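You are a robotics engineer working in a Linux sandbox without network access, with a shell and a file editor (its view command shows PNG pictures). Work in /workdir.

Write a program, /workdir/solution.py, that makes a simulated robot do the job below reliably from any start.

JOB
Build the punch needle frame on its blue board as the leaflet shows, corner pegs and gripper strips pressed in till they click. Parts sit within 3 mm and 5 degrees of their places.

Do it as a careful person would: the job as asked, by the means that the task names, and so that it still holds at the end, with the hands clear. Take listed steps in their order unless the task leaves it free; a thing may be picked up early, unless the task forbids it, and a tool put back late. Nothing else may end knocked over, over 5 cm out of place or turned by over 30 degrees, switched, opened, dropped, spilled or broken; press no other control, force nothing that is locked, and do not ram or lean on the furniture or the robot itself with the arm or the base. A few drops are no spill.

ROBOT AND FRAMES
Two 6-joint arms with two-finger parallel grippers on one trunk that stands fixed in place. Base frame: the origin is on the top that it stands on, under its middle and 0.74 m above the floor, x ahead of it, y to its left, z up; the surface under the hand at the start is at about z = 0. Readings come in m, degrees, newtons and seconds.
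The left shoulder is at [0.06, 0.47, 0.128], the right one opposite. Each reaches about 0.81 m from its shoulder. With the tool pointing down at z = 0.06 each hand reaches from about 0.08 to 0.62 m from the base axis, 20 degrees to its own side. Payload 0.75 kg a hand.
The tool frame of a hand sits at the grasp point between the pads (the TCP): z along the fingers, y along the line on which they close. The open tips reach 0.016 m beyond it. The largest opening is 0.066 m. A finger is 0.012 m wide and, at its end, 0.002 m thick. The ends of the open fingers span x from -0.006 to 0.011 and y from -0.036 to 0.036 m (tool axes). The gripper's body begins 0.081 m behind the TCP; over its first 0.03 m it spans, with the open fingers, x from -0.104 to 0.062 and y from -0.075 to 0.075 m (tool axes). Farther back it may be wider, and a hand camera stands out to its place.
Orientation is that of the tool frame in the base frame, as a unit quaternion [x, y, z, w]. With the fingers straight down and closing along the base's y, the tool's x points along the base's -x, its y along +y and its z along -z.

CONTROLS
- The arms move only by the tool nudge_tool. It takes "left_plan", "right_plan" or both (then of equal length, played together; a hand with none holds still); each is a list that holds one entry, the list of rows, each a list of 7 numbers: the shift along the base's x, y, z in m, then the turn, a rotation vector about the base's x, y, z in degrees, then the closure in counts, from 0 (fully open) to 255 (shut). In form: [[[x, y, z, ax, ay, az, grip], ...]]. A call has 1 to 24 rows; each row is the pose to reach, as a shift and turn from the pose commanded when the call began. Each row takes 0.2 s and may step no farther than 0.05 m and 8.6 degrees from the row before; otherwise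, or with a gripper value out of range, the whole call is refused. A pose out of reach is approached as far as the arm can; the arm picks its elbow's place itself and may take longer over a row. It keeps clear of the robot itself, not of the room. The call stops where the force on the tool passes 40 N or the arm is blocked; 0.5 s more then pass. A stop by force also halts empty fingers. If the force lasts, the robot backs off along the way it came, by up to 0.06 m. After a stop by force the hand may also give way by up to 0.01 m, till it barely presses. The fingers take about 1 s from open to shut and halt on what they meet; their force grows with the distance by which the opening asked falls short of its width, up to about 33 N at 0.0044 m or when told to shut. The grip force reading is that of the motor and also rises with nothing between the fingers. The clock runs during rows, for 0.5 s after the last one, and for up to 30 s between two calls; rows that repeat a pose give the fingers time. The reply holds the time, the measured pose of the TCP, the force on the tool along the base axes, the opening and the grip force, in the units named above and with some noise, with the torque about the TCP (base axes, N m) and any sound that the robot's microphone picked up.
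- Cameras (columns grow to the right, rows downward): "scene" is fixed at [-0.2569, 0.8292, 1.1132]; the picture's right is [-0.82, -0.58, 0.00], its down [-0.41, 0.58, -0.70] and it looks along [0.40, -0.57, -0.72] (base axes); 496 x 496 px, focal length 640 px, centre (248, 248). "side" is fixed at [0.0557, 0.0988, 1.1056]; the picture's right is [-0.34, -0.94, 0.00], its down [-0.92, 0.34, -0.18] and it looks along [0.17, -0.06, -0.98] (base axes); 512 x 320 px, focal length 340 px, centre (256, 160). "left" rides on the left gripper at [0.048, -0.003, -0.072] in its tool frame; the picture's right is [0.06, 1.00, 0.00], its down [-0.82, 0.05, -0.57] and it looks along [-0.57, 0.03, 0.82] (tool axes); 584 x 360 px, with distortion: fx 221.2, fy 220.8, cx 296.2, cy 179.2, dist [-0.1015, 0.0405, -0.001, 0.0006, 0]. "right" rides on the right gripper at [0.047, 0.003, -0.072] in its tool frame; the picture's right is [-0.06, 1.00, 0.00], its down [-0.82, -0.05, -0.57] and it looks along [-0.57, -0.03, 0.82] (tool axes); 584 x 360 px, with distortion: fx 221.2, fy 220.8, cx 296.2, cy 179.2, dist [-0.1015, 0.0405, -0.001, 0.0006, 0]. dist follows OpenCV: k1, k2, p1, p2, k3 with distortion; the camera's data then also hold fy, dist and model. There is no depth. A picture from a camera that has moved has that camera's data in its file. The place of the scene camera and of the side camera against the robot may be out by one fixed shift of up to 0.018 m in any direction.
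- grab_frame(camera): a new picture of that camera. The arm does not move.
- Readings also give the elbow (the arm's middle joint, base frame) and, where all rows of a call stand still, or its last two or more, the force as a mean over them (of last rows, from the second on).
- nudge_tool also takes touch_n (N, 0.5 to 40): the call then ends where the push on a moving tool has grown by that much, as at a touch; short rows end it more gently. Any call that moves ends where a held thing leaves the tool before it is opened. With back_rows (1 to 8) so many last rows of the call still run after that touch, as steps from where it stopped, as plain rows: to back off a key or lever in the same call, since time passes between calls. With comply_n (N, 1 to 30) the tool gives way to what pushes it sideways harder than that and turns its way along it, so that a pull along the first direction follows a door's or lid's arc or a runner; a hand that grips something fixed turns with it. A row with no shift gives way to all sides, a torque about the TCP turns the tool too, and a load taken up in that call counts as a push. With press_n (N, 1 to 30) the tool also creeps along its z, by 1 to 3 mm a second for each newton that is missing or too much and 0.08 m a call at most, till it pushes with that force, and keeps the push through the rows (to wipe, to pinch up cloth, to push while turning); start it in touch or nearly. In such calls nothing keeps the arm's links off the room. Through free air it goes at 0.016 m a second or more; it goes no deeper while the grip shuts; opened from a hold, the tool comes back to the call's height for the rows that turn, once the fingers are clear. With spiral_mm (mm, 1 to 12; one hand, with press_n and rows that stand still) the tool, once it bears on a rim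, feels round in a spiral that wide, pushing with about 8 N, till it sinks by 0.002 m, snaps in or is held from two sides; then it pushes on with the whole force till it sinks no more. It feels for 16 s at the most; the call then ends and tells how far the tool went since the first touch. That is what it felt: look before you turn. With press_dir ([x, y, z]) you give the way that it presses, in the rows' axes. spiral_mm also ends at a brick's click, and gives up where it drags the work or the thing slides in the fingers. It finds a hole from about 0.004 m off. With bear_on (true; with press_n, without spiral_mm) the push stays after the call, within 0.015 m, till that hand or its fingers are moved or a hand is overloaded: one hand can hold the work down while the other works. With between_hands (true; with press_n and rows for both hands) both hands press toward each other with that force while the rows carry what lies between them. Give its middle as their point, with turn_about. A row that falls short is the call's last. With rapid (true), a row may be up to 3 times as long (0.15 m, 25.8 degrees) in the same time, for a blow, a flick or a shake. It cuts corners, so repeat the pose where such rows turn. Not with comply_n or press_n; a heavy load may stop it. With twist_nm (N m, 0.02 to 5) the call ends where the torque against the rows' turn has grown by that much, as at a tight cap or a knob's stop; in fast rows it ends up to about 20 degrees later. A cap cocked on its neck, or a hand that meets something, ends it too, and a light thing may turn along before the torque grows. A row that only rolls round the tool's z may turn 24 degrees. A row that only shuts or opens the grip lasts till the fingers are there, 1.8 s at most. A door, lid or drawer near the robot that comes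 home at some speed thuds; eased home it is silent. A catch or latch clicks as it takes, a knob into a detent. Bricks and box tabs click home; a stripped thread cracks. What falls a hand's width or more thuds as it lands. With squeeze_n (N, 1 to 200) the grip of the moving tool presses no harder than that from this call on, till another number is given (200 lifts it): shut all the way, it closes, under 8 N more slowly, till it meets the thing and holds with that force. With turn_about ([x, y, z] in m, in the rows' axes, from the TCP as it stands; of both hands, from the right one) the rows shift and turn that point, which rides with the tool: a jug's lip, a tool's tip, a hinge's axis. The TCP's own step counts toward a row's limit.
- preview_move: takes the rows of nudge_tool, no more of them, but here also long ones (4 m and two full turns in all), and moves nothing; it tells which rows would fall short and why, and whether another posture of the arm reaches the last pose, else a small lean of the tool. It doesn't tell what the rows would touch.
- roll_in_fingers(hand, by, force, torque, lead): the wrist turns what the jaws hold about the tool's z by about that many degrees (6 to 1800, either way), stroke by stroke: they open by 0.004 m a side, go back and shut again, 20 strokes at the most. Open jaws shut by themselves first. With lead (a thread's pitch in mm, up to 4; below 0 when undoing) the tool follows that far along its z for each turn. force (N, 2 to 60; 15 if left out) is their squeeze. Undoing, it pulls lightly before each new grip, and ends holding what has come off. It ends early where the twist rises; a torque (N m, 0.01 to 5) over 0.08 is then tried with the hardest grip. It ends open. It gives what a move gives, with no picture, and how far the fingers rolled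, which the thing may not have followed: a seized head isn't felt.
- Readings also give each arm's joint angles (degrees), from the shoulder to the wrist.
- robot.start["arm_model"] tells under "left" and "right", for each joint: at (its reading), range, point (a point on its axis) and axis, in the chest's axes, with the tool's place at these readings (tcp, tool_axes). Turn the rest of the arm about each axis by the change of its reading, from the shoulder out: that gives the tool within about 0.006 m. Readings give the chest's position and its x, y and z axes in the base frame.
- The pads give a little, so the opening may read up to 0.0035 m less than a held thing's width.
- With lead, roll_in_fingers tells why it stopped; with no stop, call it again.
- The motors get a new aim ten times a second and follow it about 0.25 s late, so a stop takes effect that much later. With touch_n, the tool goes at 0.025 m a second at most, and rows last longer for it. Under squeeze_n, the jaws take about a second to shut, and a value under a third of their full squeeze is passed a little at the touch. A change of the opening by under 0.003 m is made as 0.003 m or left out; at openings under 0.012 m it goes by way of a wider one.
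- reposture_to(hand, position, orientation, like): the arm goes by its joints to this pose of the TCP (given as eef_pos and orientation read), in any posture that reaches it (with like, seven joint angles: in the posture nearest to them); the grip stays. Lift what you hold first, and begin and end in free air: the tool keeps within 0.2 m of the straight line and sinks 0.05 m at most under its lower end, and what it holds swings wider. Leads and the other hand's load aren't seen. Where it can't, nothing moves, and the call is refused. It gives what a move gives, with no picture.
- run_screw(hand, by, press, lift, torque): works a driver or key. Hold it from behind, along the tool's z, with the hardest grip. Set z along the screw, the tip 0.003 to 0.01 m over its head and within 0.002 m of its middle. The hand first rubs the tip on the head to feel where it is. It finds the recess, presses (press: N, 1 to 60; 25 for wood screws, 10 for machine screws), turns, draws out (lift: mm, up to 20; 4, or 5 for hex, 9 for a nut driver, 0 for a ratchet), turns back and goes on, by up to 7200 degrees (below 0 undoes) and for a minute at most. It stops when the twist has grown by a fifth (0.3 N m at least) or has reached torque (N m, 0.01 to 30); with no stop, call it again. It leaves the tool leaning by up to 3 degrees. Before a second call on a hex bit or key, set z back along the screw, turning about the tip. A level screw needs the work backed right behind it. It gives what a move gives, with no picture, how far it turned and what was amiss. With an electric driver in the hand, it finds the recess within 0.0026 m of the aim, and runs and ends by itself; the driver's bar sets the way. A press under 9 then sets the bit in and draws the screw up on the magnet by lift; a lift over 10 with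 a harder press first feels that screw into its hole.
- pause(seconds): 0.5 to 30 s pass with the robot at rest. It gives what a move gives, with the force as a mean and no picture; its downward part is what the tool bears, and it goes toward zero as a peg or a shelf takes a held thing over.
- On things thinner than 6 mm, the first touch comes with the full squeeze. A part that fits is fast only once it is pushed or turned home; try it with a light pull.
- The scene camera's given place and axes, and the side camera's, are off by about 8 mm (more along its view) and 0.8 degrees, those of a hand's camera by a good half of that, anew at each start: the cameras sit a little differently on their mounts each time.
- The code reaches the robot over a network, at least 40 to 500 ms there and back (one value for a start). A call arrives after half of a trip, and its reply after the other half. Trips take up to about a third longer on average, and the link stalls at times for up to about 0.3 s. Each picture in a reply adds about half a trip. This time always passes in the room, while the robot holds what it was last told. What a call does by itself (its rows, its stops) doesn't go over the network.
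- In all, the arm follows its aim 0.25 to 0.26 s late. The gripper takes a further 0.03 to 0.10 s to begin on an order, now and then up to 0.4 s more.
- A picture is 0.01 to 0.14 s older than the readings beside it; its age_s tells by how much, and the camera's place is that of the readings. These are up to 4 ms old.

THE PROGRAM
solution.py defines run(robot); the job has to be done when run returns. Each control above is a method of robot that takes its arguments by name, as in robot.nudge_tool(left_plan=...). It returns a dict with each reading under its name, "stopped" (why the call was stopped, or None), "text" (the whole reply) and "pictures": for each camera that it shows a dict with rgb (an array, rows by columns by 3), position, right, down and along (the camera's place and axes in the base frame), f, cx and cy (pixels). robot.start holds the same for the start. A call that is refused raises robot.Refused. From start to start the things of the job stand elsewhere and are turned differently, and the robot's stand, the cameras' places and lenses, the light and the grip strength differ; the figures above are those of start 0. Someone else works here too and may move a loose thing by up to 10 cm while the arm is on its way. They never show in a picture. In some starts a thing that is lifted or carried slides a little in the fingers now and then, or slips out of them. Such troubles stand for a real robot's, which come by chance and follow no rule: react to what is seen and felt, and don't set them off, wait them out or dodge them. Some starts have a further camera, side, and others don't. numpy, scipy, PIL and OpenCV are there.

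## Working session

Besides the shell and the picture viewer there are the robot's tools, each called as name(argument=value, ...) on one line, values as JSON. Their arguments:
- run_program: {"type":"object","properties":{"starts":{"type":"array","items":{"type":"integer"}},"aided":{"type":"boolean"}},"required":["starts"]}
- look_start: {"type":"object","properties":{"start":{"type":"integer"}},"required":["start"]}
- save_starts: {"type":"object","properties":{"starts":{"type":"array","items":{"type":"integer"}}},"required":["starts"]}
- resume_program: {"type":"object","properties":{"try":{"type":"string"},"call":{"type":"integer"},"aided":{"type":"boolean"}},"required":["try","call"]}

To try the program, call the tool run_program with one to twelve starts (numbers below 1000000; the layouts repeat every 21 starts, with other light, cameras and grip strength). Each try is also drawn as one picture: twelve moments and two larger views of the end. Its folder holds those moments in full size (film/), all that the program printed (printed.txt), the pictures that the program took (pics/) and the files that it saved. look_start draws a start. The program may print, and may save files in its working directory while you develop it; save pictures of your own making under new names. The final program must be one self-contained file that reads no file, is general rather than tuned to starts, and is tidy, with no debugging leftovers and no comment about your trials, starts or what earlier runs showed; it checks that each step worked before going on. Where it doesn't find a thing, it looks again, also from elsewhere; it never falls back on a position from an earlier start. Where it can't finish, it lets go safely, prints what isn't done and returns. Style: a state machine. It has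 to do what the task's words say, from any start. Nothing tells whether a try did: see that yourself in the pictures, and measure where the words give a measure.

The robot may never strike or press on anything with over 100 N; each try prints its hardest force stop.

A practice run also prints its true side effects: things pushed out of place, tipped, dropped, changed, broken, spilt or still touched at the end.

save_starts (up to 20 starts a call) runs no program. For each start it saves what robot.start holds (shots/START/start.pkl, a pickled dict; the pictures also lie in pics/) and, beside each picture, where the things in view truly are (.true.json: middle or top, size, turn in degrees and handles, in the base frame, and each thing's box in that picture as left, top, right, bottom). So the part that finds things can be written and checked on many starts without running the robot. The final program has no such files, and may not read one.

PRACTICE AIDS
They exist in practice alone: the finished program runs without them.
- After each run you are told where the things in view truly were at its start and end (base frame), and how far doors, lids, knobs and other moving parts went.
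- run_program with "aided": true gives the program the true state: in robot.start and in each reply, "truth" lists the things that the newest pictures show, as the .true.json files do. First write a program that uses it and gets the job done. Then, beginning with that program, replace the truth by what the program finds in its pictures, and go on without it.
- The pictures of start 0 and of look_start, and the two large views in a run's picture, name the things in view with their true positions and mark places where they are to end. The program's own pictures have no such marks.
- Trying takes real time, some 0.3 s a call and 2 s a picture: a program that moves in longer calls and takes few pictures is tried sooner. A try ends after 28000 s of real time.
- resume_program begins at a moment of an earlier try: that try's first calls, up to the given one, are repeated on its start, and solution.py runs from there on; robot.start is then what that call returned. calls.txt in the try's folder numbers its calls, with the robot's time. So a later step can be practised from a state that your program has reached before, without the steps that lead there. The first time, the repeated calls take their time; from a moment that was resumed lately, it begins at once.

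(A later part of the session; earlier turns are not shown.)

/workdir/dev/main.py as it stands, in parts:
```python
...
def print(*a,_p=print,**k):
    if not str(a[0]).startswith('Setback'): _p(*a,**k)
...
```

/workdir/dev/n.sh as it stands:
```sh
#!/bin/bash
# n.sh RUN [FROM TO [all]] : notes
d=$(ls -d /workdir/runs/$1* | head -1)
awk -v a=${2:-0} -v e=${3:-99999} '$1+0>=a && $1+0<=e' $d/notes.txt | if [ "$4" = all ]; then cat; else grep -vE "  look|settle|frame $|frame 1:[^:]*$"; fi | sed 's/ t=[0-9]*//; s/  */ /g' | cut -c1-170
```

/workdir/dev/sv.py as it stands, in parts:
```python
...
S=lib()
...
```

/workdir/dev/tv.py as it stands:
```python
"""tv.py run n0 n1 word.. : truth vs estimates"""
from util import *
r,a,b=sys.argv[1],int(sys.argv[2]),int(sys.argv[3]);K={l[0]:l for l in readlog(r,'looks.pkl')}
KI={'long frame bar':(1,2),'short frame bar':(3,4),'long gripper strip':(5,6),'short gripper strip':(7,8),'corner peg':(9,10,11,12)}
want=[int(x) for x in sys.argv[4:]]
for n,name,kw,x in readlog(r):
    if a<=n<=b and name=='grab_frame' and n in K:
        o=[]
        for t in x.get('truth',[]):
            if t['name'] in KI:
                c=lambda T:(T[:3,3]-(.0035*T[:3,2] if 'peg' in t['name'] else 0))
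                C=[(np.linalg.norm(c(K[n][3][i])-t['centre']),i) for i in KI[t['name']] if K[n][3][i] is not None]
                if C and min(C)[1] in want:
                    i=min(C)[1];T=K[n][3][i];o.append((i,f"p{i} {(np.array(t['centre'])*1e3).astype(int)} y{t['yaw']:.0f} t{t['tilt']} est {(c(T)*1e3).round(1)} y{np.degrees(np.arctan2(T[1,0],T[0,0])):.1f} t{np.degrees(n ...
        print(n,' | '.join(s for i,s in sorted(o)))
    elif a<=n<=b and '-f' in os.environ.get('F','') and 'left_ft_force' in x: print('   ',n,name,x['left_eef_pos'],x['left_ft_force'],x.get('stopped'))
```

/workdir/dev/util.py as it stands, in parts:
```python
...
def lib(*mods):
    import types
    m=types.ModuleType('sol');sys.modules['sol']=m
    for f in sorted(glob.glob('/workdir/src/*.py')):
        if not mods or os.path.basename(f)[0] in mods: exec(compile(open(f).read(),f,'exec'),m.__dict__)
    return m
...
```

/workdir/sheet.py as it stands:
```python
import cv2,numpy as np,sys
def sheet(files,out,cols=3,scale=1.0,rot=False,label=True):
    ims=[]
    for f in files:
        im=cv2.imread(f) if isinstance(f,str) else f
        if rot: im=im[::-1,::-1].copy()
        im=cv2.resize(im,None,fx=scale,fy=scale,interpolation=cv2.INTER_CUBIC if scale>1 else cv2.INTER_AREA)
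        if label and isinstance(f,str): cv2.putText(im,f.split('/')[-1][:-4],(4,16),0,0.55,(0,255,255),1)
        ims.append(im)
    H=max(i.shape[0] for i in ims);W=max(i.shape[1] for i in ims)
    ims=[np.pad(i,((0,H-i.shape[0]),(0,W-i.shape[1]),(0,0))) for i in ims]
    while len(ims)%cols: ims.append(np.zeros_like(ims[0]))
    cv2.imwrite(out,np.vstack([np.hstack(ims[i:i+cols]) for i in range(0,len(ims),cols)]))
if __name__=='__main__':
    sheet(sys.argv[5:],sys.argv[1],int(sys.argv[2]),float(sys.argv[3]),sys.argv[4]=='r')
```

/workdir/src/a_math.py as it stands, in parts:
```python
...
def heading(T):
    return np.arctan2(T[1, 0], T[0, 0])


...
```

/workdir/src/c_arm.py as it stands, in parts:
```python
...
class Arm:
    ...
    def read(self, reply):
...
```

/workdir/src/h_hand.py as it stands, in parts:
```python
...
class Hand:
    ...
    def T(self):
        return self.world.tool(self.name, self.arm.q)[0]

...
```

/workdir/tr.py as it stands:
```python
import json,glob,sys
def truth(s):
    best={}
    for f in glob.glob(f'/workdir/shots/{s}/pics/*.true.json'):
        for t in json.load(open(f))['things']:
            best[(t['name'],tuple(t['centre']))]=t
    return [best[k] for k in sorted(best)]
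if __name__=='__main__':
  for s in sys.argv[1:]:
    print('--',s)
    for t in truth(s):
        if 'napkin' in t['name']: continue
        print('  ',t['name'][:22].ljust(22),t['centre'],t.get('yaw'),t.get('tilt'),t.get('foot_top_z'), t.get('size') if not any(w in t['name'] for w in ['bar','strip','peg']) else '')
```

```bash
cd /workdir/dev; export OMP_NUM_THREADS=1; python3 - <<'E'
from util import *
for l in range(21):
    print(l,[(t['name'][:14],t['tilt'],tuple(int(1e3*x) for x in t['centre'])) for t in truth(l) if ('bar' in t['name'] or 'strip' in t['name']) and t.get('tilt',0)>0],[(t.get('tilt'),*(int(1e3*x) for x in t['centre'])) for t in truth(l) if 'peg' in t['name'] and abs(t.get('tilt',0)-90)>1])
E
./n.sh 036_start131 50 125 all | grep -v "settle\|frame"| cut -c1-130;python3 tv.py 036_start131 50 125 1 | cut -c1-150;  ./n.sh 036_start130 130 170 all | grep -v "settle\|frame"| cut -c1-130;python3 tv.py 036_start130 130 170 1 | cut -c1-150
```

```text
0 [] [(0, 275, -330, 28)]
1 [('short gripper ', 90, (150, -20, 7))] [(98, 165, -181, 11)]
2 [('long gripper s', 6, (162, -315, 14))] []
3 [('long gripper s', 6, (171, -265, 15))] []
4 [] []
5 [('long frame bar', 3, (125, 290, 18)), ('long gripper s', 6, (165, -277, 14))] []
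6 [('short gripper ', 90, (473, -276, 7))] []
7 [] [(100, 435, -329, 11)]
8 [('long gripper s', 6, (160, -242, 14)), ('short frame ba', 4, (465, 411, 20))] []
9 [] []
10 [('long gripper s', 6, (168, -217, 15))] []
11 [('short gripper ', 7, (142, -94, 11))] []
12 [('long frame bar', 2, (117, 325, 18))] [(101, 354, -328, 12)]
13 [] [(100, 347, -429, 11)]
14 [('long gripper s', 4, (120, -203, 12))] []
15 [('long gripper s', 5, (158, -125, 14))] []
16 [('long frame bar', 4, (128, 179, 17)), ('short gripper ', 90, (436, -542, 7))] [(101, 291, -528, 12)]
17 [('long gripper s', 4, (122, -152, 12))] []
18 [] []
19 [('long gripper s', 5, (160, -303, 14)), ('short gripper ', 10, (162, -152, 13)), ('short gripper ', 14, (464, -276, 15))] [(77, 154, -364, 7)]
20 [('long frame bar', 3, (136, 231, 18))] []
50 look l 
50 look l 
50 look l 
50 look l 
50 look l 
50 look l 
50 look l 
50 look l 
50 look r 
50 look r 
50 look r 
50 look r 
50 look r 
50 look r 
50 look r 
50 look r 
50 find_parts lost [] 10s
50 PICK p2 [left c7.7 o48 g[ 0. 0. -3.] at]
54 look l 8:1.00 2:1.00 0:0.93 4:1.00 3:1.00
58 look l 2:1.00 0:0.88 4:1.00
67 take w29.4 [ 0.5 0. -0.8 0. -0. 0. ] (13)
70 look l 8:0.91 2h:0.98 4:1.00
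70 SET_DOWN p2 [left c7.6 o48 g[ 0.2 -0.1 -4.3] at[0.43 0.26 0.02]]
73 look l 2h:0.94 4:0.89 3:0.96
80 look l 0:1.00 4:0.93 3:0.98 2:0.96
80 PICK p1 [left c0.1 o48 g[42. -0. 3.] at]
83 look l 0:1.00 4:0.89 3:0.92 1:0.89 2:0.91
87 look l 0:1.00 4:0.93 3:0.92 2:0.95 1:0.88
93 take w29.4 [-1. 0. 0.3 -0. 0.8 0. ] (10)
96 look l 0:1.00 4:0.87 2:0.93 3:0.84 1h:0.84
96 HAND_OVER p1 [right c0.9 o40 g[0. 0. 0.] at[0.24 0. 0.12]]
100 look l 1h:0.85 0:0.99 5:0.96 10:0.92 11:0.88
106 look r 1h:0.82 8:0.98 0:1.00 4:1.00
110 look r 1h:0.82 8:1.00 0:1.00 4:0.97
116 take w23.1 [ 0.2 0. -1.2 0. -0.3 0. ] (10)
120 look l 8:1.00 0:0.94 5:0.91 1h:0.90
122 look r 8:1.00 0:1.00 1h:0.85 4:0.98
125 HAND_OVER p1 [left c2.3 o46 g[-42. 0. -3.] at[ 0.34 -0.07 0.09]]
50 
54 p1 [125 290  18] y-1 t3 est [120.6 289.8  17.7] y-1.0 t177.3
58 p1 [125 290  18] y-1 t3 est [120.6 289.8  17.6] y-1.0 t177.3
70 p1 [125 290  18] y-1 t3 est [120.6 289.8  17.7] y-1.0 t177.3
73 p1 [125 290  18] y-1 t3 est [120.6 289.8  17.6] y-1.0 t177.3
80 p1 [125 290  18] y-1 t3 est [120.6 289.8  17.6] y-1.0 t177.3
83 p1 [125 290  18] y-1 t3 est [120.6 289.8  17.7] y-1.0 t177.3
87 p1 [125 290  18] y-1 t3 est [120.6 289.8  17.7] y-1.0 t177.3
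96 p1 [127 289  80] y-2 t2 est [122.2 288.6  80.1] y-1.3 t177.8
100 p1 [244  -2 123] y-180 t47 est [240.3  -1.8 122.7] y-179.3 t133.0
106 p1 [246  -4 124] y-179 t47 est [242.2  -3.6 123.6] y-179.3 t132.6
110 p1 [246  -4 124] y-179 t47 est [242.8  -4.  123.4] y-179.3 t132.6
120 p1 [247  -3 123] y-179 t47 est [243.2  -3.2 123.2] y-179.2 t132.4
122 p1 [247  -3 123] y-179 t47 est [243.3  -3.  123.2] y-179.2 t132.3
132 take w12.3 [ 0. 0. -0.5 0. -0.1 0. ] (8)
135 look l 0:1.00 2:0.96 8h:0.98
135 SET_DOWN p8 [left c5.7 o32 g[-11.9 -0. 0.5] at[0.38 0.39 0.01]]
138 look l 8h:0.98 0:1.00 4:0.94 3:0.97
145 look l 0:1.00 4:0.94 3:0.98 8:1.00 1:0.21
145 PICK p1 [left c0.1 o48 g[-42. -0. 3.] at]
149 look l 0:1.00 2:0.98 4:0.97 1:0.78
153 look l 0:1.00 4:0.93 1:0.83
161 take w29.5 [-0.3 0. 0.8 -0. -0.1 0. ] (12)
164 look l 0:1.00 4:0.95 1h:0.81 11:0.73
164 HAND_OVER p1 [right c0.5 o40 g[0. 0. 0.] at[ 0.24 -0.07 0.1 ]]
169 look l 0:0.98 5:1.00 1h:0.79
135 p1 [232 445  20] y-90 t0 est [233.4 520.7  19. ] y89.7 t170.6
138 p1 [232 445  20] y-90 t0 est [233.4 520.7  19. ] y89.7 t170.6
145 p1 [232 445  20] y-90 t0 est [233.4 520.7  19. ] y89.7 t170.6
149 p1 [232 445  20] y-90 t0 est [233.5 520.8  19. ] y89.8 t170.5
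153 p1 [232 445  20] y-90 t0 est [233.5 520.8  19. ] y89.8 t170.4
164 p1 [227 444  76] y-90 t8 est [230.9 519.9  78.8] y89.4 t170.6
169 p1 [315 -68  92] y-2 t43 est [239.3 -69.4  94.6] y178.2 t135.2
```

```bash
cd /workdir/dev; export OMP_NUM_THREADS=1; cat > sv2.py <<'E'
from util import *
import os
src=open('sv.py').read()
hook='''
_pt=S.put_to_test
def pt(world,pictures,part,T):
    q,T2=_pt(world,pictures,part,T)
    if part.kind==os.environ.get('K','long bar'): print('   ',(T[:3,3]*1e3).round(),'yaw %.0f'%(S.heading(T)/S.DEG),'tilt %.0f'%(np.arccos(T[2,2].clip(-1,1))/S.DEG),'-> q%.2f'%q,(T2[:3,3]*1e3).round(),'tilt %.0f'%(np.arccos(T2[2,2].clip(-1,1))/S.DEG))
    return q,T2
S.put_to_test=pt
'''
exec(src.replace("S=lib()\n","S=lib()\n"+hook))
E
(python3 sv2.py 036_start130 > /tmp/a.txt 2>&1 &  python3 sv2.py 036_start131 > /tmp/b.txt 2>&1; wait); cat /tmp/a.txt /tmp/b.txt
```

```text
    [322. 202.  20.] yaw 147 tilt 0 -> q0.96 [321. 203.  20.] tilt 0
    [230. 362.  20.] yaw 90 tilt 0 -> q0.58 [234. 361.  19.] tilt 9
    [230. 362.  20.] yaw 90 tilt 90 -> q0.53 [235. 365.  21.] tilt 85
    [230. 362.  20.] yaw 90 tilt 90 -> q0.56 [235. 365.  21.] tilt 94
    [230. 362.  20.] yaw 90 tilt 180 -> q0.58 [234. 361.  19.] tilt 172
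    [234. 430.  20.] yaw 90 tilt 0 -> q0.60 [233. 434.  17.] tilt 8
    [234. 430.  20.] yaw 90 tilt 90 -> q0.74 [234. 432.  23.] tilt 87
    [234. 430.  20.] yaw 90 tilt 90 -> q0.67 [233. 443.  19.] tilt 95
    [234. 430.  20.] yaw 90 tilt 180 -> q0.84 [235. 443.  21.] tilt 179
    [234. 390.  20.] yaw 90 tilt 0 -> q0.57 [234. 388.  18.] tilt 8
    [234. 390.  20.] yaw 90 tilt 90 -> q0.61 [235. 395.  22.] tilt 85
    [234. 390.  20.] yaw 90 tilt 90 -> q0.59 [233. 388.  19.] tilt 94
    [234. 390.  20.] yaw 90 tilt 180 -> q0.71 [234. 387.  18.] tilt 172
    [488. 102.  19.] yaw 150 tilt 3 -> q0.41 [492. 100.  18.] tilt 0
    [488. 102.  19.] yaw 150 tilt 90 -> q0.36 [488. 102.  19.] tilt 90
    [488. 102.  19.] yaw 150 tilt 90 -> q0.34 [488. 102.  19.] tilt 90
    [488. 102.  19.] yaw 150 tilt 177 -> q0.33 [488. 102.  19.] tilt 177
    [240. 524.  20.] yaw 84 tilt 0 -> q0.77 [233. 520.  20.] tilt 9
    [240. 524.  20.] yaw 84 tilt 90 -> q0.52 [234. 524.  20.] tilt 85
    [240. 524.  20.] yaw 84 tilt 90 -> q0.63 [233. 525.  19.] tilt 94
    [240. 524.  20.] yaw 84 tilt 180 -> q0.85 [233. 520.  19.] tilt 172
036_start130 10:3 11:3 12:3 1:76 2:4 3:4 4:4 5:4 6:4 7:4 8:4 9:4 lost [] missed [] 14s
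    [304. 126.  20.] yaw 15 tilt 0 -> q0.95 [304. 127.  20.] tilt 1
    [332. 134.  20.] yaw 15 tilt 0 -> q0.64 [329. 133.  20.] tilt 2
    [332. 134.  20.] yaw 15 tilt 90 -> q0.64 [330. 135.  22.] tilt 99
    [332. 134.  20.] yaw 15 tilt 90 -> q0.55 [329. 135.  23.] tilt 80
    [332. 134.  20.] yaw 15 tilt 180 -> q0.76 [329. 135.  22.] tilt 177
    [126. 290.  18.] yaw 0 tilt 3 -> q0.73 [122. 294.  21.] tilt 4
    [126. 290.  18.] yaw 0 tilt 90 -> q0.79 [121. 291.  20.] tilt 96
    [126. 290.  18.] yaw 0 tilt 90 -> q0.71 [121. 293.  15.] tilt 91
    [126. 290.  18.] yaw 0 tilt 177 -> q0.89 [121. 290.  17.] tilt 177
    [214. 194.  20.] yaw 84 tilt 0 -> q0.10 [214. 194.  20.] tilt 0
    [214. 194.  20.] yaw 84 tilt 90 -> q0.09 [214. 194.  20.] tilt 90
    [214. 194.  20.] yaw 84 tilt 90 -> q0.12 [214. 194.  20.] tilt 90
    [214. 194.  20.] yaw 84 tilt 180 -> q0.07 [214. 194.  20.] tilt 180
    [434. 242.  20.] yaw 72 tilt 0 -> q0.11 [434. 242.  20.] tilt 0
    [434. 242.  20.] yaw 72 tilt 90 -> q0.09 [434. 242.  20.] tilt 90
    [434. 242.  20.] yaw 72 tilt 90 -> q0.14 [434. 242.  20.] tilt 90
    [434. 242.  20.] yaw 72 tilt 180 -> q0.10 [434. 242.  20.] tilt 180
    [488. 124.  18.] yaw 159 tilt 3 -> q0.13 [488. 124.  18.] tilt 3
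    [488. 124.  18.] yaw 159 tilt 90 -> q0.14 [488. 124.  18.] tilt 90
    [488. 124.  18.] yaw 159 tilt 90 -> q0.13 [488. 124.  18.] tilt 90
    [488. 124.  18.] yaw 159 tilt 177 -> q0.11 [488. 124.  18.] tilt 177
036_start131 10:2 11:1 12:4 1:4 2:4 3:5 4:5 5:2 6:4 7:4 8:4 9:3 lost [] missed [] 15s
```

```bash
cd /workdir/dev; export OMP_NUM_THREADS=1; ./n.sh 036_start132 95 225 all | grep -v "settle\|frame"| cut -c1-130;python3 tv.py 036_start132 50 225 2 | awk 'NR%2==0' | cut -c1-150; ./n.sh 036_start127 465 492 all | grep -v "settle\|frame"| cut -c1-130; python3 tv.py 036_start127 465 492 10;  python3 lk.py 036_start127 473 475 482 486 -s 1.5 -c 100,0,480,360
```

```text
105 look l 0:0.93 6:0.96 8:0.88 7:0.91 10:0.90 12:0.93 9:0.91 2:1.00
108 look l 0:0.98 6:0.96 8:0.98 2:0.99 7:0.83 10:0.90 12:1.00 9:0.97
108 PICK p1 [left c0.2 o48 g[ 0. 0. -3.] at]
111 look l 0:1.00 2:0.98 4:0.95 1:0.98
115 look l 0:1.00 2:1.00 4:0.95 1:0.98
123 take w29.5 [-0.2 0. -0.5 0. 0.3 0. ] (12)
126 look l 0:1.00 6:0.94 5:0.94 2:0.93 1h:0.99 4:0.98
126 FIT s0 p1 [left c0.1 o48 g[-0.1 -0.1 -3.2] at[0.22 0.14 0.02]]
129 look l 1h:0.97 0:0.97 6:0.92 5:0.81 2:0.98 12:1.00 9:0.75
132 look l 1h:0.99 0:0.93 6:0.95 8:1.00 5:0.94 2:0.96 12:0.95 9:0.91 11:0.90
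135 look l 1h:0.99 0:0.98 6:0.99 8:1.00 5:0.81 2:0.94 9:0.96
138 look l 1h:0.99 0:1.00 6:0.97 5:0.86 11:1.00
141 look l 1h:1.00 0:1.00 6:0.99 5:0.91
146 look l 0:0.91 6:0.93 8:1.00 5:0.92 7:0.82 11:0.93 12:0.95 10:0.89 9:0.94 2:0.98 1:0.96
149 look l 0:0.91 6:0.95 8:0.97 5:0.90 1:0.99 7:0.93 11:0.88 10:0.72 12:1.00 2:1.00 9:0.68
149 PICK p3 [left c0.2 o48 g[ 0. 0. -3.] at]
153 look l 0:0.98 4:0.97 3:0.94
157 look l 0:1.00 4:0.98 3:0.95
165 take w29.5 [ 1.1 0. 0.3 0. -0.1 0. ] (12)
168 look l 0:1.00 3h:0.95 4:1.00
168 FIT s3 p3 [left c0.1 o48 g[ 1.1 0. -2.9] at[0.3 0.04 0.02]]
174 look l 3h:0.98 6:0.96 5:1.00 1:1.00
177 look l 3h:0.99 8:0.99 1:1.00 2:0.00
180 look l 3h:0.99 6:0.98 8:0.91 1:0.85
180 RECOVER
185 look l 6:0.99 8:1.00 3h:0.99
185 FIT s3 p3 [left c0.1 o48 g[ 1. -0. -3.1] at[0.3 0.04 0.02]]
188 look l 6:0.97 5:1.00 3h:0.97 1:0.96
191 look l 3h:0.99 8:0.99 1:0.86 2:0.00
194 look l 3h:0.97 6:0.98 8:0.96
194 RECOVER
199 look l 6:0.93 8:0.96 3h:0.95
199 CHECK p2
203 look l 0:1.00 6:1.00 3h:1.00 2:0.00
207 look l 3h:0.98 0:1.00 5:0.96 4:0.97 11:0.80 2:0.00
207 find_parts lost [] 4s
207 SET_DOWN p3 [left c6.1 o48 g[ 1.3 -0. -3.1] at[0.39 0.41 0.02]]
212 look l 3h:0.99 0:1.00 4:0.99
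219 look l 0:1.00 4:0.99 3:1.00
219 PICK p2 [left c0.2 o48 g[ 0. 0. -3.] at]
222 look l 0:1.00 4:0.98 3:1.00 2:0.96 1:0.97
54 p2 [311 103  20] y148 t0 est [312.9 104.6  20. ] y148.4 t0.0
70 p2 [310 105  74] y148 t0 est [311.9 106.2  73.8] y148.4 t0.1
76 p2 [378 186  73] y90 t1 est [379.7 188.3  72.7] y90.0 t0.4
82 p2 [374 136  23] y90 t1 est [376.2 137.6  23.1] y90.3 t0.6
105 p2 [377 134  20] y90 t0 est [378.5 136.5  20.1] y90.1 t0.0
111 p2 [377 134  20] y90 t0 est [378.6 136.5  20.1] y90.1 t0.0
126 p2 [377 134  20] y90 t0 est [378.6 136.5  20.1] y90.1 t0.0
132 p2 [377 134  20] y90 t0 est [378.7 136.3  20.1] y90.1 t0.1
138 p2 [377 134  20] y90 t0 est [378.7 136.2  20. ] y90.1 t0.1
146 p2 [377 134  20] y90 t0 est [378.9 136.2  20. ] y90.0 t0.2
153 p2 [302  82  20] y90 t0 est [378.9 136.2  20. ] y90.0 t0.2
168 p2 [302  82  20] y90 t0 est [378.9 136.2  20. ] y90.0 t0.2
177 p2 [302  82  20] y90 t0 est [378.9 136.1  20. ] y90.0 t0.2
185 p2 [302  82  20] y90 t0 est [378.9 136.1  20. ] y90.0 t0.2
191 p2 [302  82  20] y90 t0 est [379.  136.3  20. ] y90.0 t0.2
199 p2 [302  82  20] y90 t0 est [379.  136.3  20. ] y90.0 t0.2
207 p2 [302  82  20] y90 t0 est [379.  136.3  20. ] y90.0 t0.2
219 p2 [302  82  20] y90 t0 est [304.  83.  20.] y90.6 t0.3
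469 take w16.3 [ 1.6 -0. -0.4 -0. -0.4 0. ] (13)
473 look r 0:1.00 5:1.00 4:0.91 9:0.90 1:0.90 7:0.86 2:0.94 10h:0.90
475 look l 10h:0.78 0:1.00 5:1.00 6:0.91 8:0.96
478 FIT s4 p10 [left c0.3 o36 g[-1.5 -0.1 2.8] at[0.22 0.24 0.04]]
482 look l 10h:0.63 0:1.00 1:0.98 3:0.85
482 SETBACK the peg is not where it was
482 RECOVER
487 look l 0:1.00 1:0.93 3:0.85 10h:0.81
487 FIT s4 p10 [left c0.5 o36 g[-2.6 0. 0.1] at[0.22 0.24 0.04]]
490 look l 10h:0.67 0:1.00 1:0.94 3:0.88
473 p10 [287 -72  92] y-101 t43 est [291.  -72.2  91.8] y91.1 t43.9
475 p10 [287 -72  91] y-101 t43 est [290.9 -72.2  91.8] y91.1 t43.4
482 p10 [215 239  74] y156 t0 est [219.9 239.4  74.5] y-14.5 t0.2
487 p10 [216 240  81] y156 t0 est [221.5 239.5  83.6] y-14.6 t0.7
490 p10 [214 239  72] y156 t1 est [219.5 238.8  74.9] y-14.4 t0.2
```

View /workdir/v/a.png

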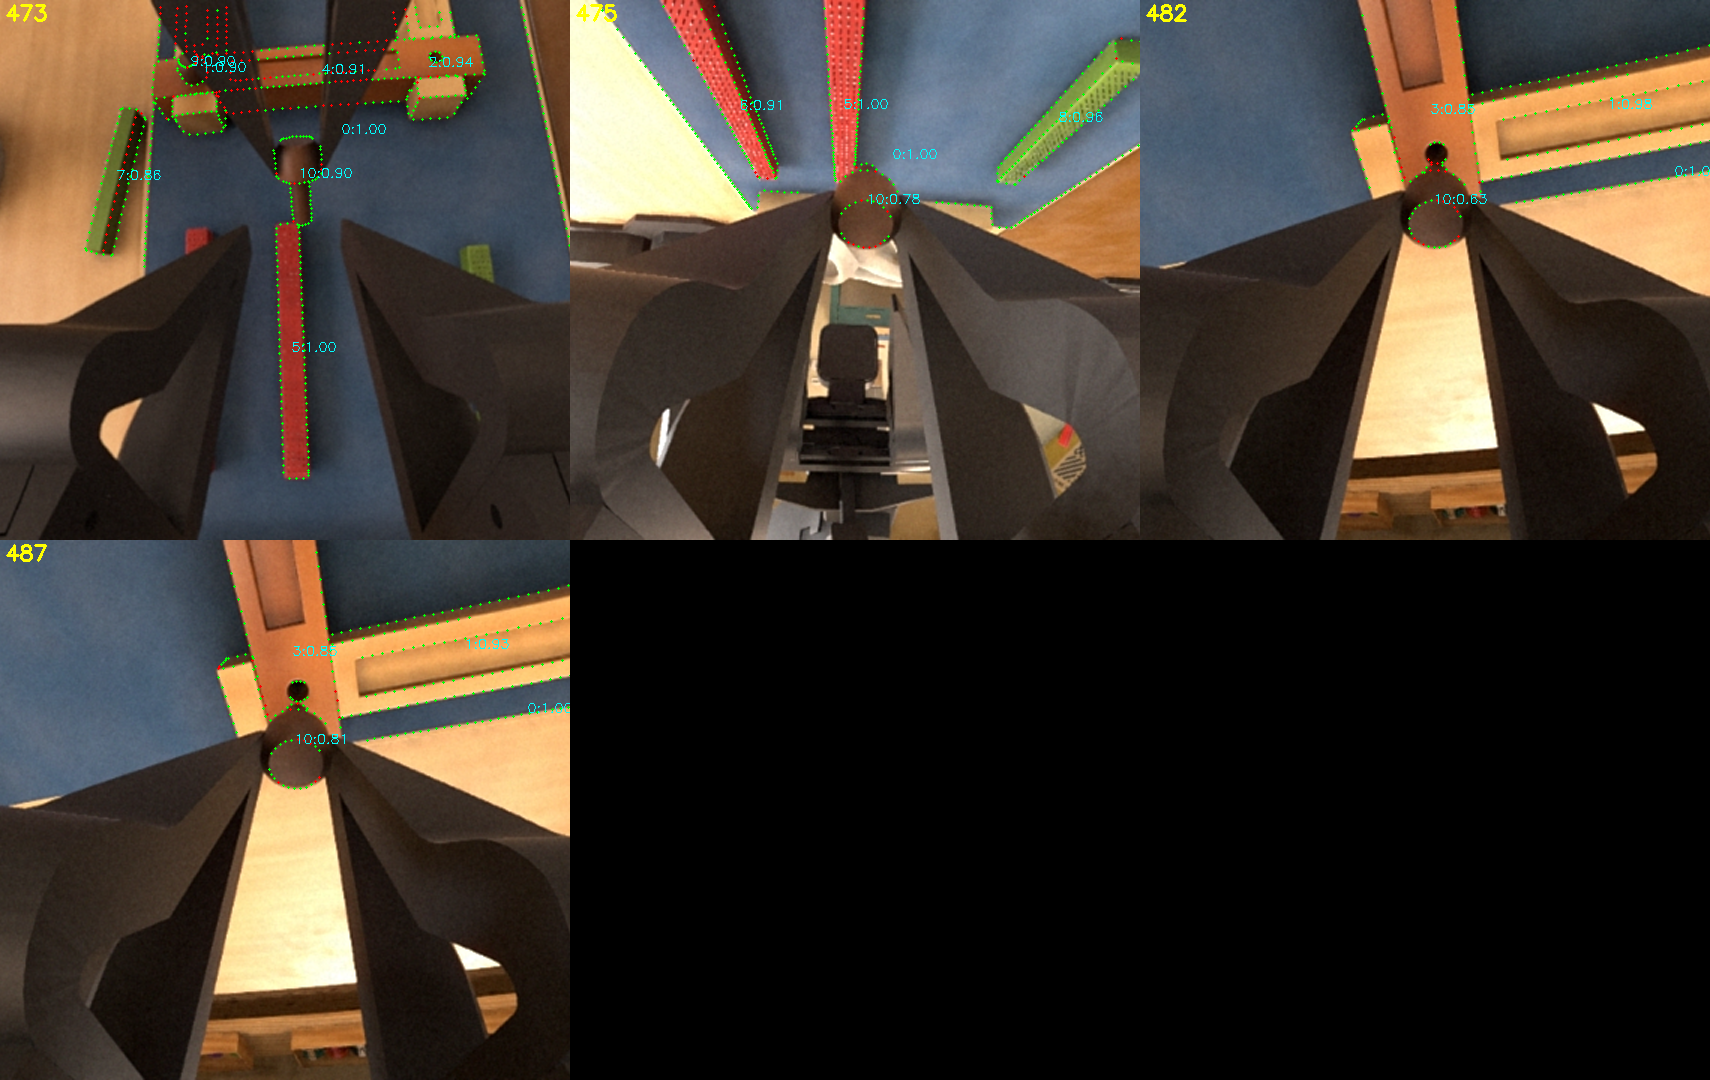

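```bash
cd /workdir/dev; export OMP_NUM_THREADS=1; cat ../src/g_plan.py; python3 tv.py 036_start142 525 545 11; python3 lk.py 036_start142 532 536 -s 2 -c 100,0,500,250
```

```text
# ------------------------------------------------------------------ planning

CARRY_HEIGHT, HOVER, RUN_UP = 0.062, 0.045, 0.005
HALF_TURN = pose(R=turn(Z * np.pi))
CAMERA_PLACE, SIGHT = np.array([0.047, 0, -0.071]), turn(-Y * 16 * DEG) @ Z
FINGER_LEVELS = np.array([0, 3, 6, 10, 14, 19, 25, 32, 42, 55]) / 1000
PALM = np.array([*itertools.product((-0.035, 0.03), (-0.075, 0.075), (-0.081, -0.111)),
                 *itertools.product((-0.104, -0.05, 0.062), (-0.03, 0.03), (-0.081, -0.111, -0.16)),
                 *itertools.product((0.035, 0.065), (-0.022, 0.022), (-0.066,))])


def finger_points(opening):
    back, along, out, side = np.meshgrid(FINGER_LEVELS, np.linspace(0, 1, 4), (0, 1), (1, -1))
    x = -0.0014 - 0.367 * back + along * (0.0098 + 0.567 * back)
    return np.stack([x, side * (opening / 2 + out * (0.002 + 0.438 * back)), FINGER_TIP[2] - back], -1).reshape(-1, 3)


def hand_points(opening):
    return np.vstack([finger_points(opening), PALM])


def backed(T, distance):
    return shifted(T, -distance * T[:3, 2])


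def other_hand(hand):
    return HANDS[1 - HANDS.index(hand)]


@dataclass
class Grasp:
    """The tool's pose in a part's frame, and the part's width between the pads."""
    tool: np.ndarray
    width: float
    cost: float = 0.0


def tips_at(point, R):
    return pose(point, R) @ pose(-FINGER_TIP)


def side_up(T):
    """The quarter turns about a bar's or a strip's length that bring its z to the face that lies up."""
    return pose(R=turn(X * np.pi / 2 * round(np.arctan2(-T[2, 1], T[2, 2]) / (np.pi / 2))))


def beam_grasps(part, up, at_end=False):
    """Grasps across a bar or a strip from the face `up`. A short strip is best held with both its ends in view."""
    length, width, height = abs(up[:3, :3].T @ part.shape.high)
    depth, fuss = (0.015, 40) if "bar" in part.kind else (0.005, 70)
    best = np.array((0.042, -0.042) if at_end else 0.012 * (part.kind == "short strip"))
    return [Grasp(up @ flat(0, 0, 0, flip) @ tips_at((-offset, 0, height - depth), turn(Y * pitch * DEG) @ DOWN), 2 * width,
                  abs(offset - best).min() * fuss + abs(pitch) / 20)
            for offset in np.array([-60, -42, -24, -12, 0, 12, 24, 42, 60]) / 1000 if abs(offset) < length - 0.012
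            for flip in (0, np.pi) for pitch in (0, 15, -15, 30, -30)]


PEG_LYING = pose(R=turn(Y * np.pi / 2))
PEG_DEPTHS = ((0.0048, 0.0), (0.0028, 1.5))


def shank_grasps():
    """Grasps of a lying peg by its shank, with its head free on the camera's side."""
    return [Grasp(inverse(PEG_LYING) @ pose(R=turn(X * roll * DEG)) @ tips_at((-0.010, 0, -depth), turn(Z * np.pi) @ DOWN),
                  2 * SHANK_RADIUS, abs(roll) / 25 + cost) for roll in (0, 10, -10, 20, -20) for depth, cost in PEG_DEPTHS]


def lying_peg_grasps():
    """Any grasps of a lying peg: across its head, across its shank or from end to end."""
    places = ((HEAD_LENGTH / 2, 0, 2 * HEAD_RADIUS), (-0.010, 0, 2 * SHANK_RADIUS), (-0.015, 0, 2 * SHANK_RADIUS),
              ((HEAD_LENGTH - SHANK_LENGTH) / 2, np.pi / 2, HEAD_LENGTH + SHANK_LENGTH))
    return [Grasp(inverse(PEG_LYING) @ pose((along, 0, 0), turn(X * roll * DEG) @ turn(Z * (yaw + flip))) @
                  tips_at(-depth * Z, turn(Y * pitch * DEG) @ DOWN), width, (abs(pitch) + abs(roll)) / 25 + 0.3 * bool(yaw) + cost)
            for along, yaw, width in places for flip in (0, np.pi) for depth, cost in PEG_DEPTHS
            for pitch in ((0,) if yaw else (0, 20, -20, 35, -35)) for roll in ((0, 15, -15, 30, -30) if yaw else (0, 20, -20))]


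def upright_peg_grasps(head_up=True, pitches=(0,)):
    """Grasps of a peg from the end that is up."""
    end, width = (pose(0.0035 * Z), 2 * HEAD_RADIUS) if head_up else (pose(-0.009 * Z, DOWN), 2 * SHANK_RADIUS)
    return [Grasp(end @ tips_at((0, 0, 0), turn(Z * yaw * DEG) @ turn(Y * pitch * DEG) @ DOWN), width)
            for yaw in range(0, 360, 45) for pitch in pitches]


def any_grasps(part):
    """Grasps for moving a part as it lies."""
    if part.kind != "peg":
        return beam_grasps(part, side_up(part.T))
    return lying_peg_grasps() if abs(part.T[2, 2]) < 0.9 else upright_peg_grasps(part.T[2, 2] > 0, (40, -40))


def fingertip_presses(part):
    """Poses of the shut fingers on the middle of a part's top."""
    return [Grasp(tips_at(Z * part.shape.high[2], turn(Z * yaw * DEG) @ DOWN), 0.0) for yaw in range(0, 360, 45)]


def end_pushes(part, way):
    """Poses of the shut fingers with one of their edges a little short of a bar's end, to push it that way along its x."""
    start, (root, far, near, outer, shoulder) = part.shape.high * (-way, 0, 1) - way * RUN_UP * X, finger_lines(0, 0)
    return [Grasp(pose(start, turn(Z * np.pi * (way * side > 0)) @ DOWN) @ pose(-tip - (tip - top) * 0.012 / (top - tip)[2]), 0.0, cost)
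            for side, tip, top, cost in ((1, near, shoulder, 0.0), (-1, far, root, 0.5))]


@dataclass
class Move:
    """A way to take a part, to set it down or to look at it."""
    cost: float = np.inf
    hand: str = None
    grasp: Grasp = None
    opening: float = None
    goal: np.ndarray = None

    def __bool__(self):
        return bool(np.isfinite(self.cost))


class Planner:
    """Chooses grasps and places that the arms reach and that leave the fingers room."""

    def __init__(self, world):
        self.world, self.failures = world, {hand: [] for hand in HANDS}

    def posture(self, hand, T):
        errors = self.world.errors[hand]
        return self.world.chains[hand].inverse(shifted(T, -errors[BASE][:3])) - errors[OFFSET]

    def awkwardness(self, hand, *poses):
        """The cost of being near a joint's limit, of being stretched out, and of poses that the arm has failed to reach."""
        postures = np.array([self.posture(hand, T) for T in poses])
        margin = joint_margin(postures)
        if margin < 0:
            return np.inf
        failures = sum(any(norm(T[:3, 3] - F[:3, 3]) < 0.03 and np.sum(T[:3, :3] * F[:3, :3]) > 2.9 for T in poses) for F in self.failures[hand])
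        return max(0, 1 - margin / 0.25) ** 2 + (max(0, 48 * DEG - postures[:, 2].min()) / (15 * DEG)) ** 2 + 2 * failures

    def robot_gap(self, points):
        """From each point to the mast and the arms' feet."""
        height, gaps = points[..., 2], [norm(points[..., :2], axis=-1) - 0.045]
        for chain in self.world.chains.values():
            away = norm(points[..., :2] - chain.shoulder[:2], axis=-1)
            gaps.append(away - np.interp(height, (0.02, 0.03, 0.08, 0.1, 0.14, 0.2), (0.105, 0.08, 0.08, 0.095, 0.095, 0.07)))
        return np.min(gaps, axis=0)

    def scenery_gap(self, points):
        """From each point to the zones of the leaflet behind the board and of the cloths beyond its ends."""
        if self.world.board.T is None:
            return np.ones(points.shape[:-1])
        u, v, height = np.moveaxis(carry(inverse(self.world.board.T), points), -1, 0)
        leaflet = np.maximum(BOARD_HALF[0] + 0.035 + 0.35 * height - u, abs(points[..., 1]) - 0.37)
        cloths = np.maximum.reduce([BOARD_HALF[1] + 0.05 - abs(v), abs(u) - 0.12, height - np.where(v > 0, 0.1, 0.06)])
        return np.minimum(leaflet, cloths)

    def fixture_gap(self, points):
        return np.minimum(self.robot_gap(points), self.scenery_gap(points))

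    def part_gap(self, points, ignore, reach=0.03):
        """From each point to the rack and to the parts that lie about, as far as `reach`."""
        gap = np.full(len(points), reach)
        for body in self.world.bodies:
            if body.T is not None and not body.holder and body is not ignore:
                local = carry(inverse(body.T), points)
                near = ((local > body.shape.low - reach) & (local < body.shape.high + reach)).all(1)
                if near.any():
                    gap[near] = np.minimum(gap[near], body.shape.distance(local[near]))
        return gap

    def strain(self, hand, T, width, part):
        """What speaks against the hand standing at T round a part, and the opening that leaves most room."""
        cost = self.awkwardness(hand, T, backed(T, HOVER))
        if not np.isfinite(cost):
            return cost, None
        room, opening = -1, None
        for spare in (0.009, 0.006, 0.004, 0.003, 0.002):
            if spare > room:
                points = carry(T, hand_points(width + 2 * spare))
                floor = (points[:, 2] - ground(self.world, points)).min()
                gap = min(spare, self.part_gap(points, part, 0.01).min(), 3 * floor)
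                if gap > room:
                    room, opening = gap, width + 2 * spare
        to_robot, to_scenery = self.robot_gap(points).min(), self.scenery_gap(points).min()
        if room < 0.0008 or to_robot < -0.01 or to_scenery < -0.05:
            return np.inf, None
        return cost + (0.003 / room) ** 2 + (max(0, 0.015 - to_robot) / 0.007) ** 2 + (max(0, 0.015 - to_scenery) / 0.015) ** 2, opening

    def best_place(self, hand, part, grasp, goals, bound=np.inf):
        """The best of the goals, each a cost and a pose of the part, for a part held in that grasp."""
        best = Move()
        if part.kind == "peg":
            grasp = replace(grasp, tool=inverse(hanging(inverse(grasp.tool), Z)))
        for cost, goal in sorted(goals, key=lambda g: g[0]):
            if cost < min(best.cost, bound):
                strain, opening = self.strain(hand, goal @ grasp.tool, grasp.width, part)
                if cost + strain < best.cost:
                    best = Move(cost + strain, hand, grasp, opening, goal)
        return best

    def best_pick(self, hands, part, grasps, goals=None):
        """The best hand and grasp for taking a part, with a view to the goals."""
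        best = Move()
        for grasp, hand in itertools.product(sorted(grasps, key=lambda g: g.cost), hands):
            if grasp.cost < best.cost:
                cost, opening = self.strain(hand, part.T @ grasp.tool, grasp.width, part)
                cost += grasp.cost + 1.5 * sum(np.allclose(grasp.tool, tool) for tool in part.failed_grasps)
                if goals is not None and cost < best.cost:
                    cost += self.best_place(hand, part, grasp, goals, best.cost - cost).cost
                if cost < best.cost:
                    best = Move(cost, hand, grasp, opening)
        return best

    def best_view(self, target, distance, facing=Z):
        """The best hand and pose for looking at the target from about that side."""
        best = Move()
        for aside, yaw, pitch, roll in itertools.product((0 * Z, X, -X, Y, -Y, Z), range(0, 360, 30), (16, 0, -15, -30, 30), (0, 20, -20)):
            way, R = unit(facing + 0.4 * aside), turn(Z * yaw * DEG) @ turn(Y * pitch * DEG) @ turn(X * roll * DEG) @ DOWN
            off_sight = (-way @ R - SIGHT) / (0.2, 0.6, 0.4)
            cost = norm(aside) + off_sight @ off_sight + abs(roll) / 50
            for hand in HANDS if cost < min(best.cost, 3) else ():
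                T = pose(target + way * distance - R @ CAMERA_PLACE, R)
                total = cost + self.awkwardness(hand, T)
                if total < best.cost:
                    points = carry(T, hand_points(FULL_OPENING))
                    if points[:, 2].min() > 0.045 and self.fixture_gap(points).min() > 0.01:
                        best = Move(total, hand, goal=T)
        return best

    def best_meeting(self, part, grasps):
        """Where the other hand can best take a held part, with both tools leaning alike toward each other."""
        giver, taker, held, best = part.holder, other_hand(part.holder), inverse(part.T), Move()
        points = hand_points(0.03)
        for grasp in sorted(grasps, key=lambda g: g.cost):
            palms = norm(carry(held, PALM)[:, None] - carry(grasp.tool, points), axis=2).min()
            fingers = norm(carry(held, finger_points(part.width))[:, None]
                           - carry(grasp.tool, np.vstack([finger_points(grasp.width + spare) for spare in (0, 0.016)])), axis=2).min()
            base = grasp.cost + (0.03 / palms) ** 4 + (0.006 / fingers) ** 4
            if base > min(best.cost, 12):
                continue
            down, across = unit(held[:3, 2] + grasp.tool[:3, 2]), unit(held[:3, 2] - grasp.tool[:3, 2])
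            toward = Y * np.sign(self.world.chains[taker].shoulder[1])
            square = np.c_[toward, np.cross(-Z, toward), -Z] @ np.array([across, np.cross(down, across), down])
            lowest = np.vstack([carry(held, points), carry(grasp.tool, points), part.shape.corners])
            for x, y, yaw, lean in itertools.product((0.24, 0.29, 0.34), (-0.07, 0), (0, 25, -25), (0, 15, -15, -30)):
                cost = base + abs(yaw) / 100 + abs(lean) / 100 + 2 * abs(y + 0.07)
                if cost < best.cost:
                    R = turn(Z * yaw * DEG) @ turn(Y * lean * DEG) @ square
                    T = pose((x, y, CARRY_HEIGHT + 0.01 - (lowest @ R[2]).min()), R)
                    cost += self.awkwardness(giver, T @ held, backed(T @ held, HOVER))
                    cost += self.awkwardness(taker, T @ grasp.tool, backed(T @ grasp.tool, HOVER))
                    if cost < best.cost:
                        best = Move(cost, taker, grasp, grasp.width + 0.016, T)
        return best

    def spots(self, part, hands, site, count=8):
        """Free level places, away from the frame's site and in reach of the hands, as (cost, x, y, yaw)."""
        cell, low = 0.005, np.array([0.0, -0.6])
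        grid = np.dstack([*(low[:, None, None] + cell * np.indices((110, 250))), np.full((110, 250), 0.012)])
        edge = (abs(carry(inverse(self.world.board.T), grid)[..., :2]) - BOARD_HALF).max(-1)
        to_site = (abs(carry(inverse(site), grid)[..., :2]) - SITE_HALF).max(-1)
        free = np.minimum.reduce([self.part_gap(grid.reshape(-1, 3), part, 0.05).reshape(edge.shape),
                                  self.fixture_gap(grid), to_site, abs(edge) + 0.014])
        centres = grid[::3, ::3, :2].reshape(-1, 2)
        costs = np.where(edge[::3, ::3].ravel() < 0, 0.0, 4.0 if part.kind == "long bar" else 0.6)
        costs += norm(centres - self.world.locate(part)[0][:2, 3], axis=1) + np.maximum(centres[:, 0] - 0.38, 0) * 20
        for hand in hands:
            radius = norm(centres - self.world.chains[hand].shoulder[:2], axis=1)
            costs += np.where((radius > 0.2) & (radius < 0.56), (np.maximum(radius - 0.45, 0) / 0.12) ** 2, np.inf)
        length, width = (SHANK_LENGTH, HEAD_RADIUS) if part.kind == "peg" else part.shape.high[:2]
        found = []
        for yaw in np.arange(0, 180, 15) * DEG:
            points = centres[:, None] + np.outer(np.linspace(-length, length, 15), turn(Z * yaw)[:2, 0])
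            gaps = lookup(free.astype(np.float32), ((points - low) / cell)[..., ::-1]) - width
            room = np.minimum(gaps.min(1) * 1.6, gaps[:, 5:10].min(1))
            level = np.ptp(lookup(np.sign(edge).astype(np.float32), ((points - low) / cell)[..., ::-1]), axis=1) == 0
            total = np.where(level & (room > 0.014), costs + (0.02 / np.clip(room, 0.014, 0.035)) ** 2, np.inf)
            found.append((total.min(), *centres[total.argmin()], yaw))
        return [spot for spot in sorted(found)[:count] if np.isfinite(spot[0])]
525 p11 [ 208 -504   17] y66 t90 est [ 205.1 -504.4   16.9] y-24.0 t89.9
534 p11 [ 208 -504   17] y66 t90 est [ 205.5 -505.7   15.4] y155.5 t90.6
538 p11 [ 208 -504   17] y66 t90 est [ 205.8 -505.    17. ] y156.8 t90.8
544 p11 [ 208 -504   17] y66 t90 est [ 574.  -277.7    7.4] y-145.7 t94.0
```

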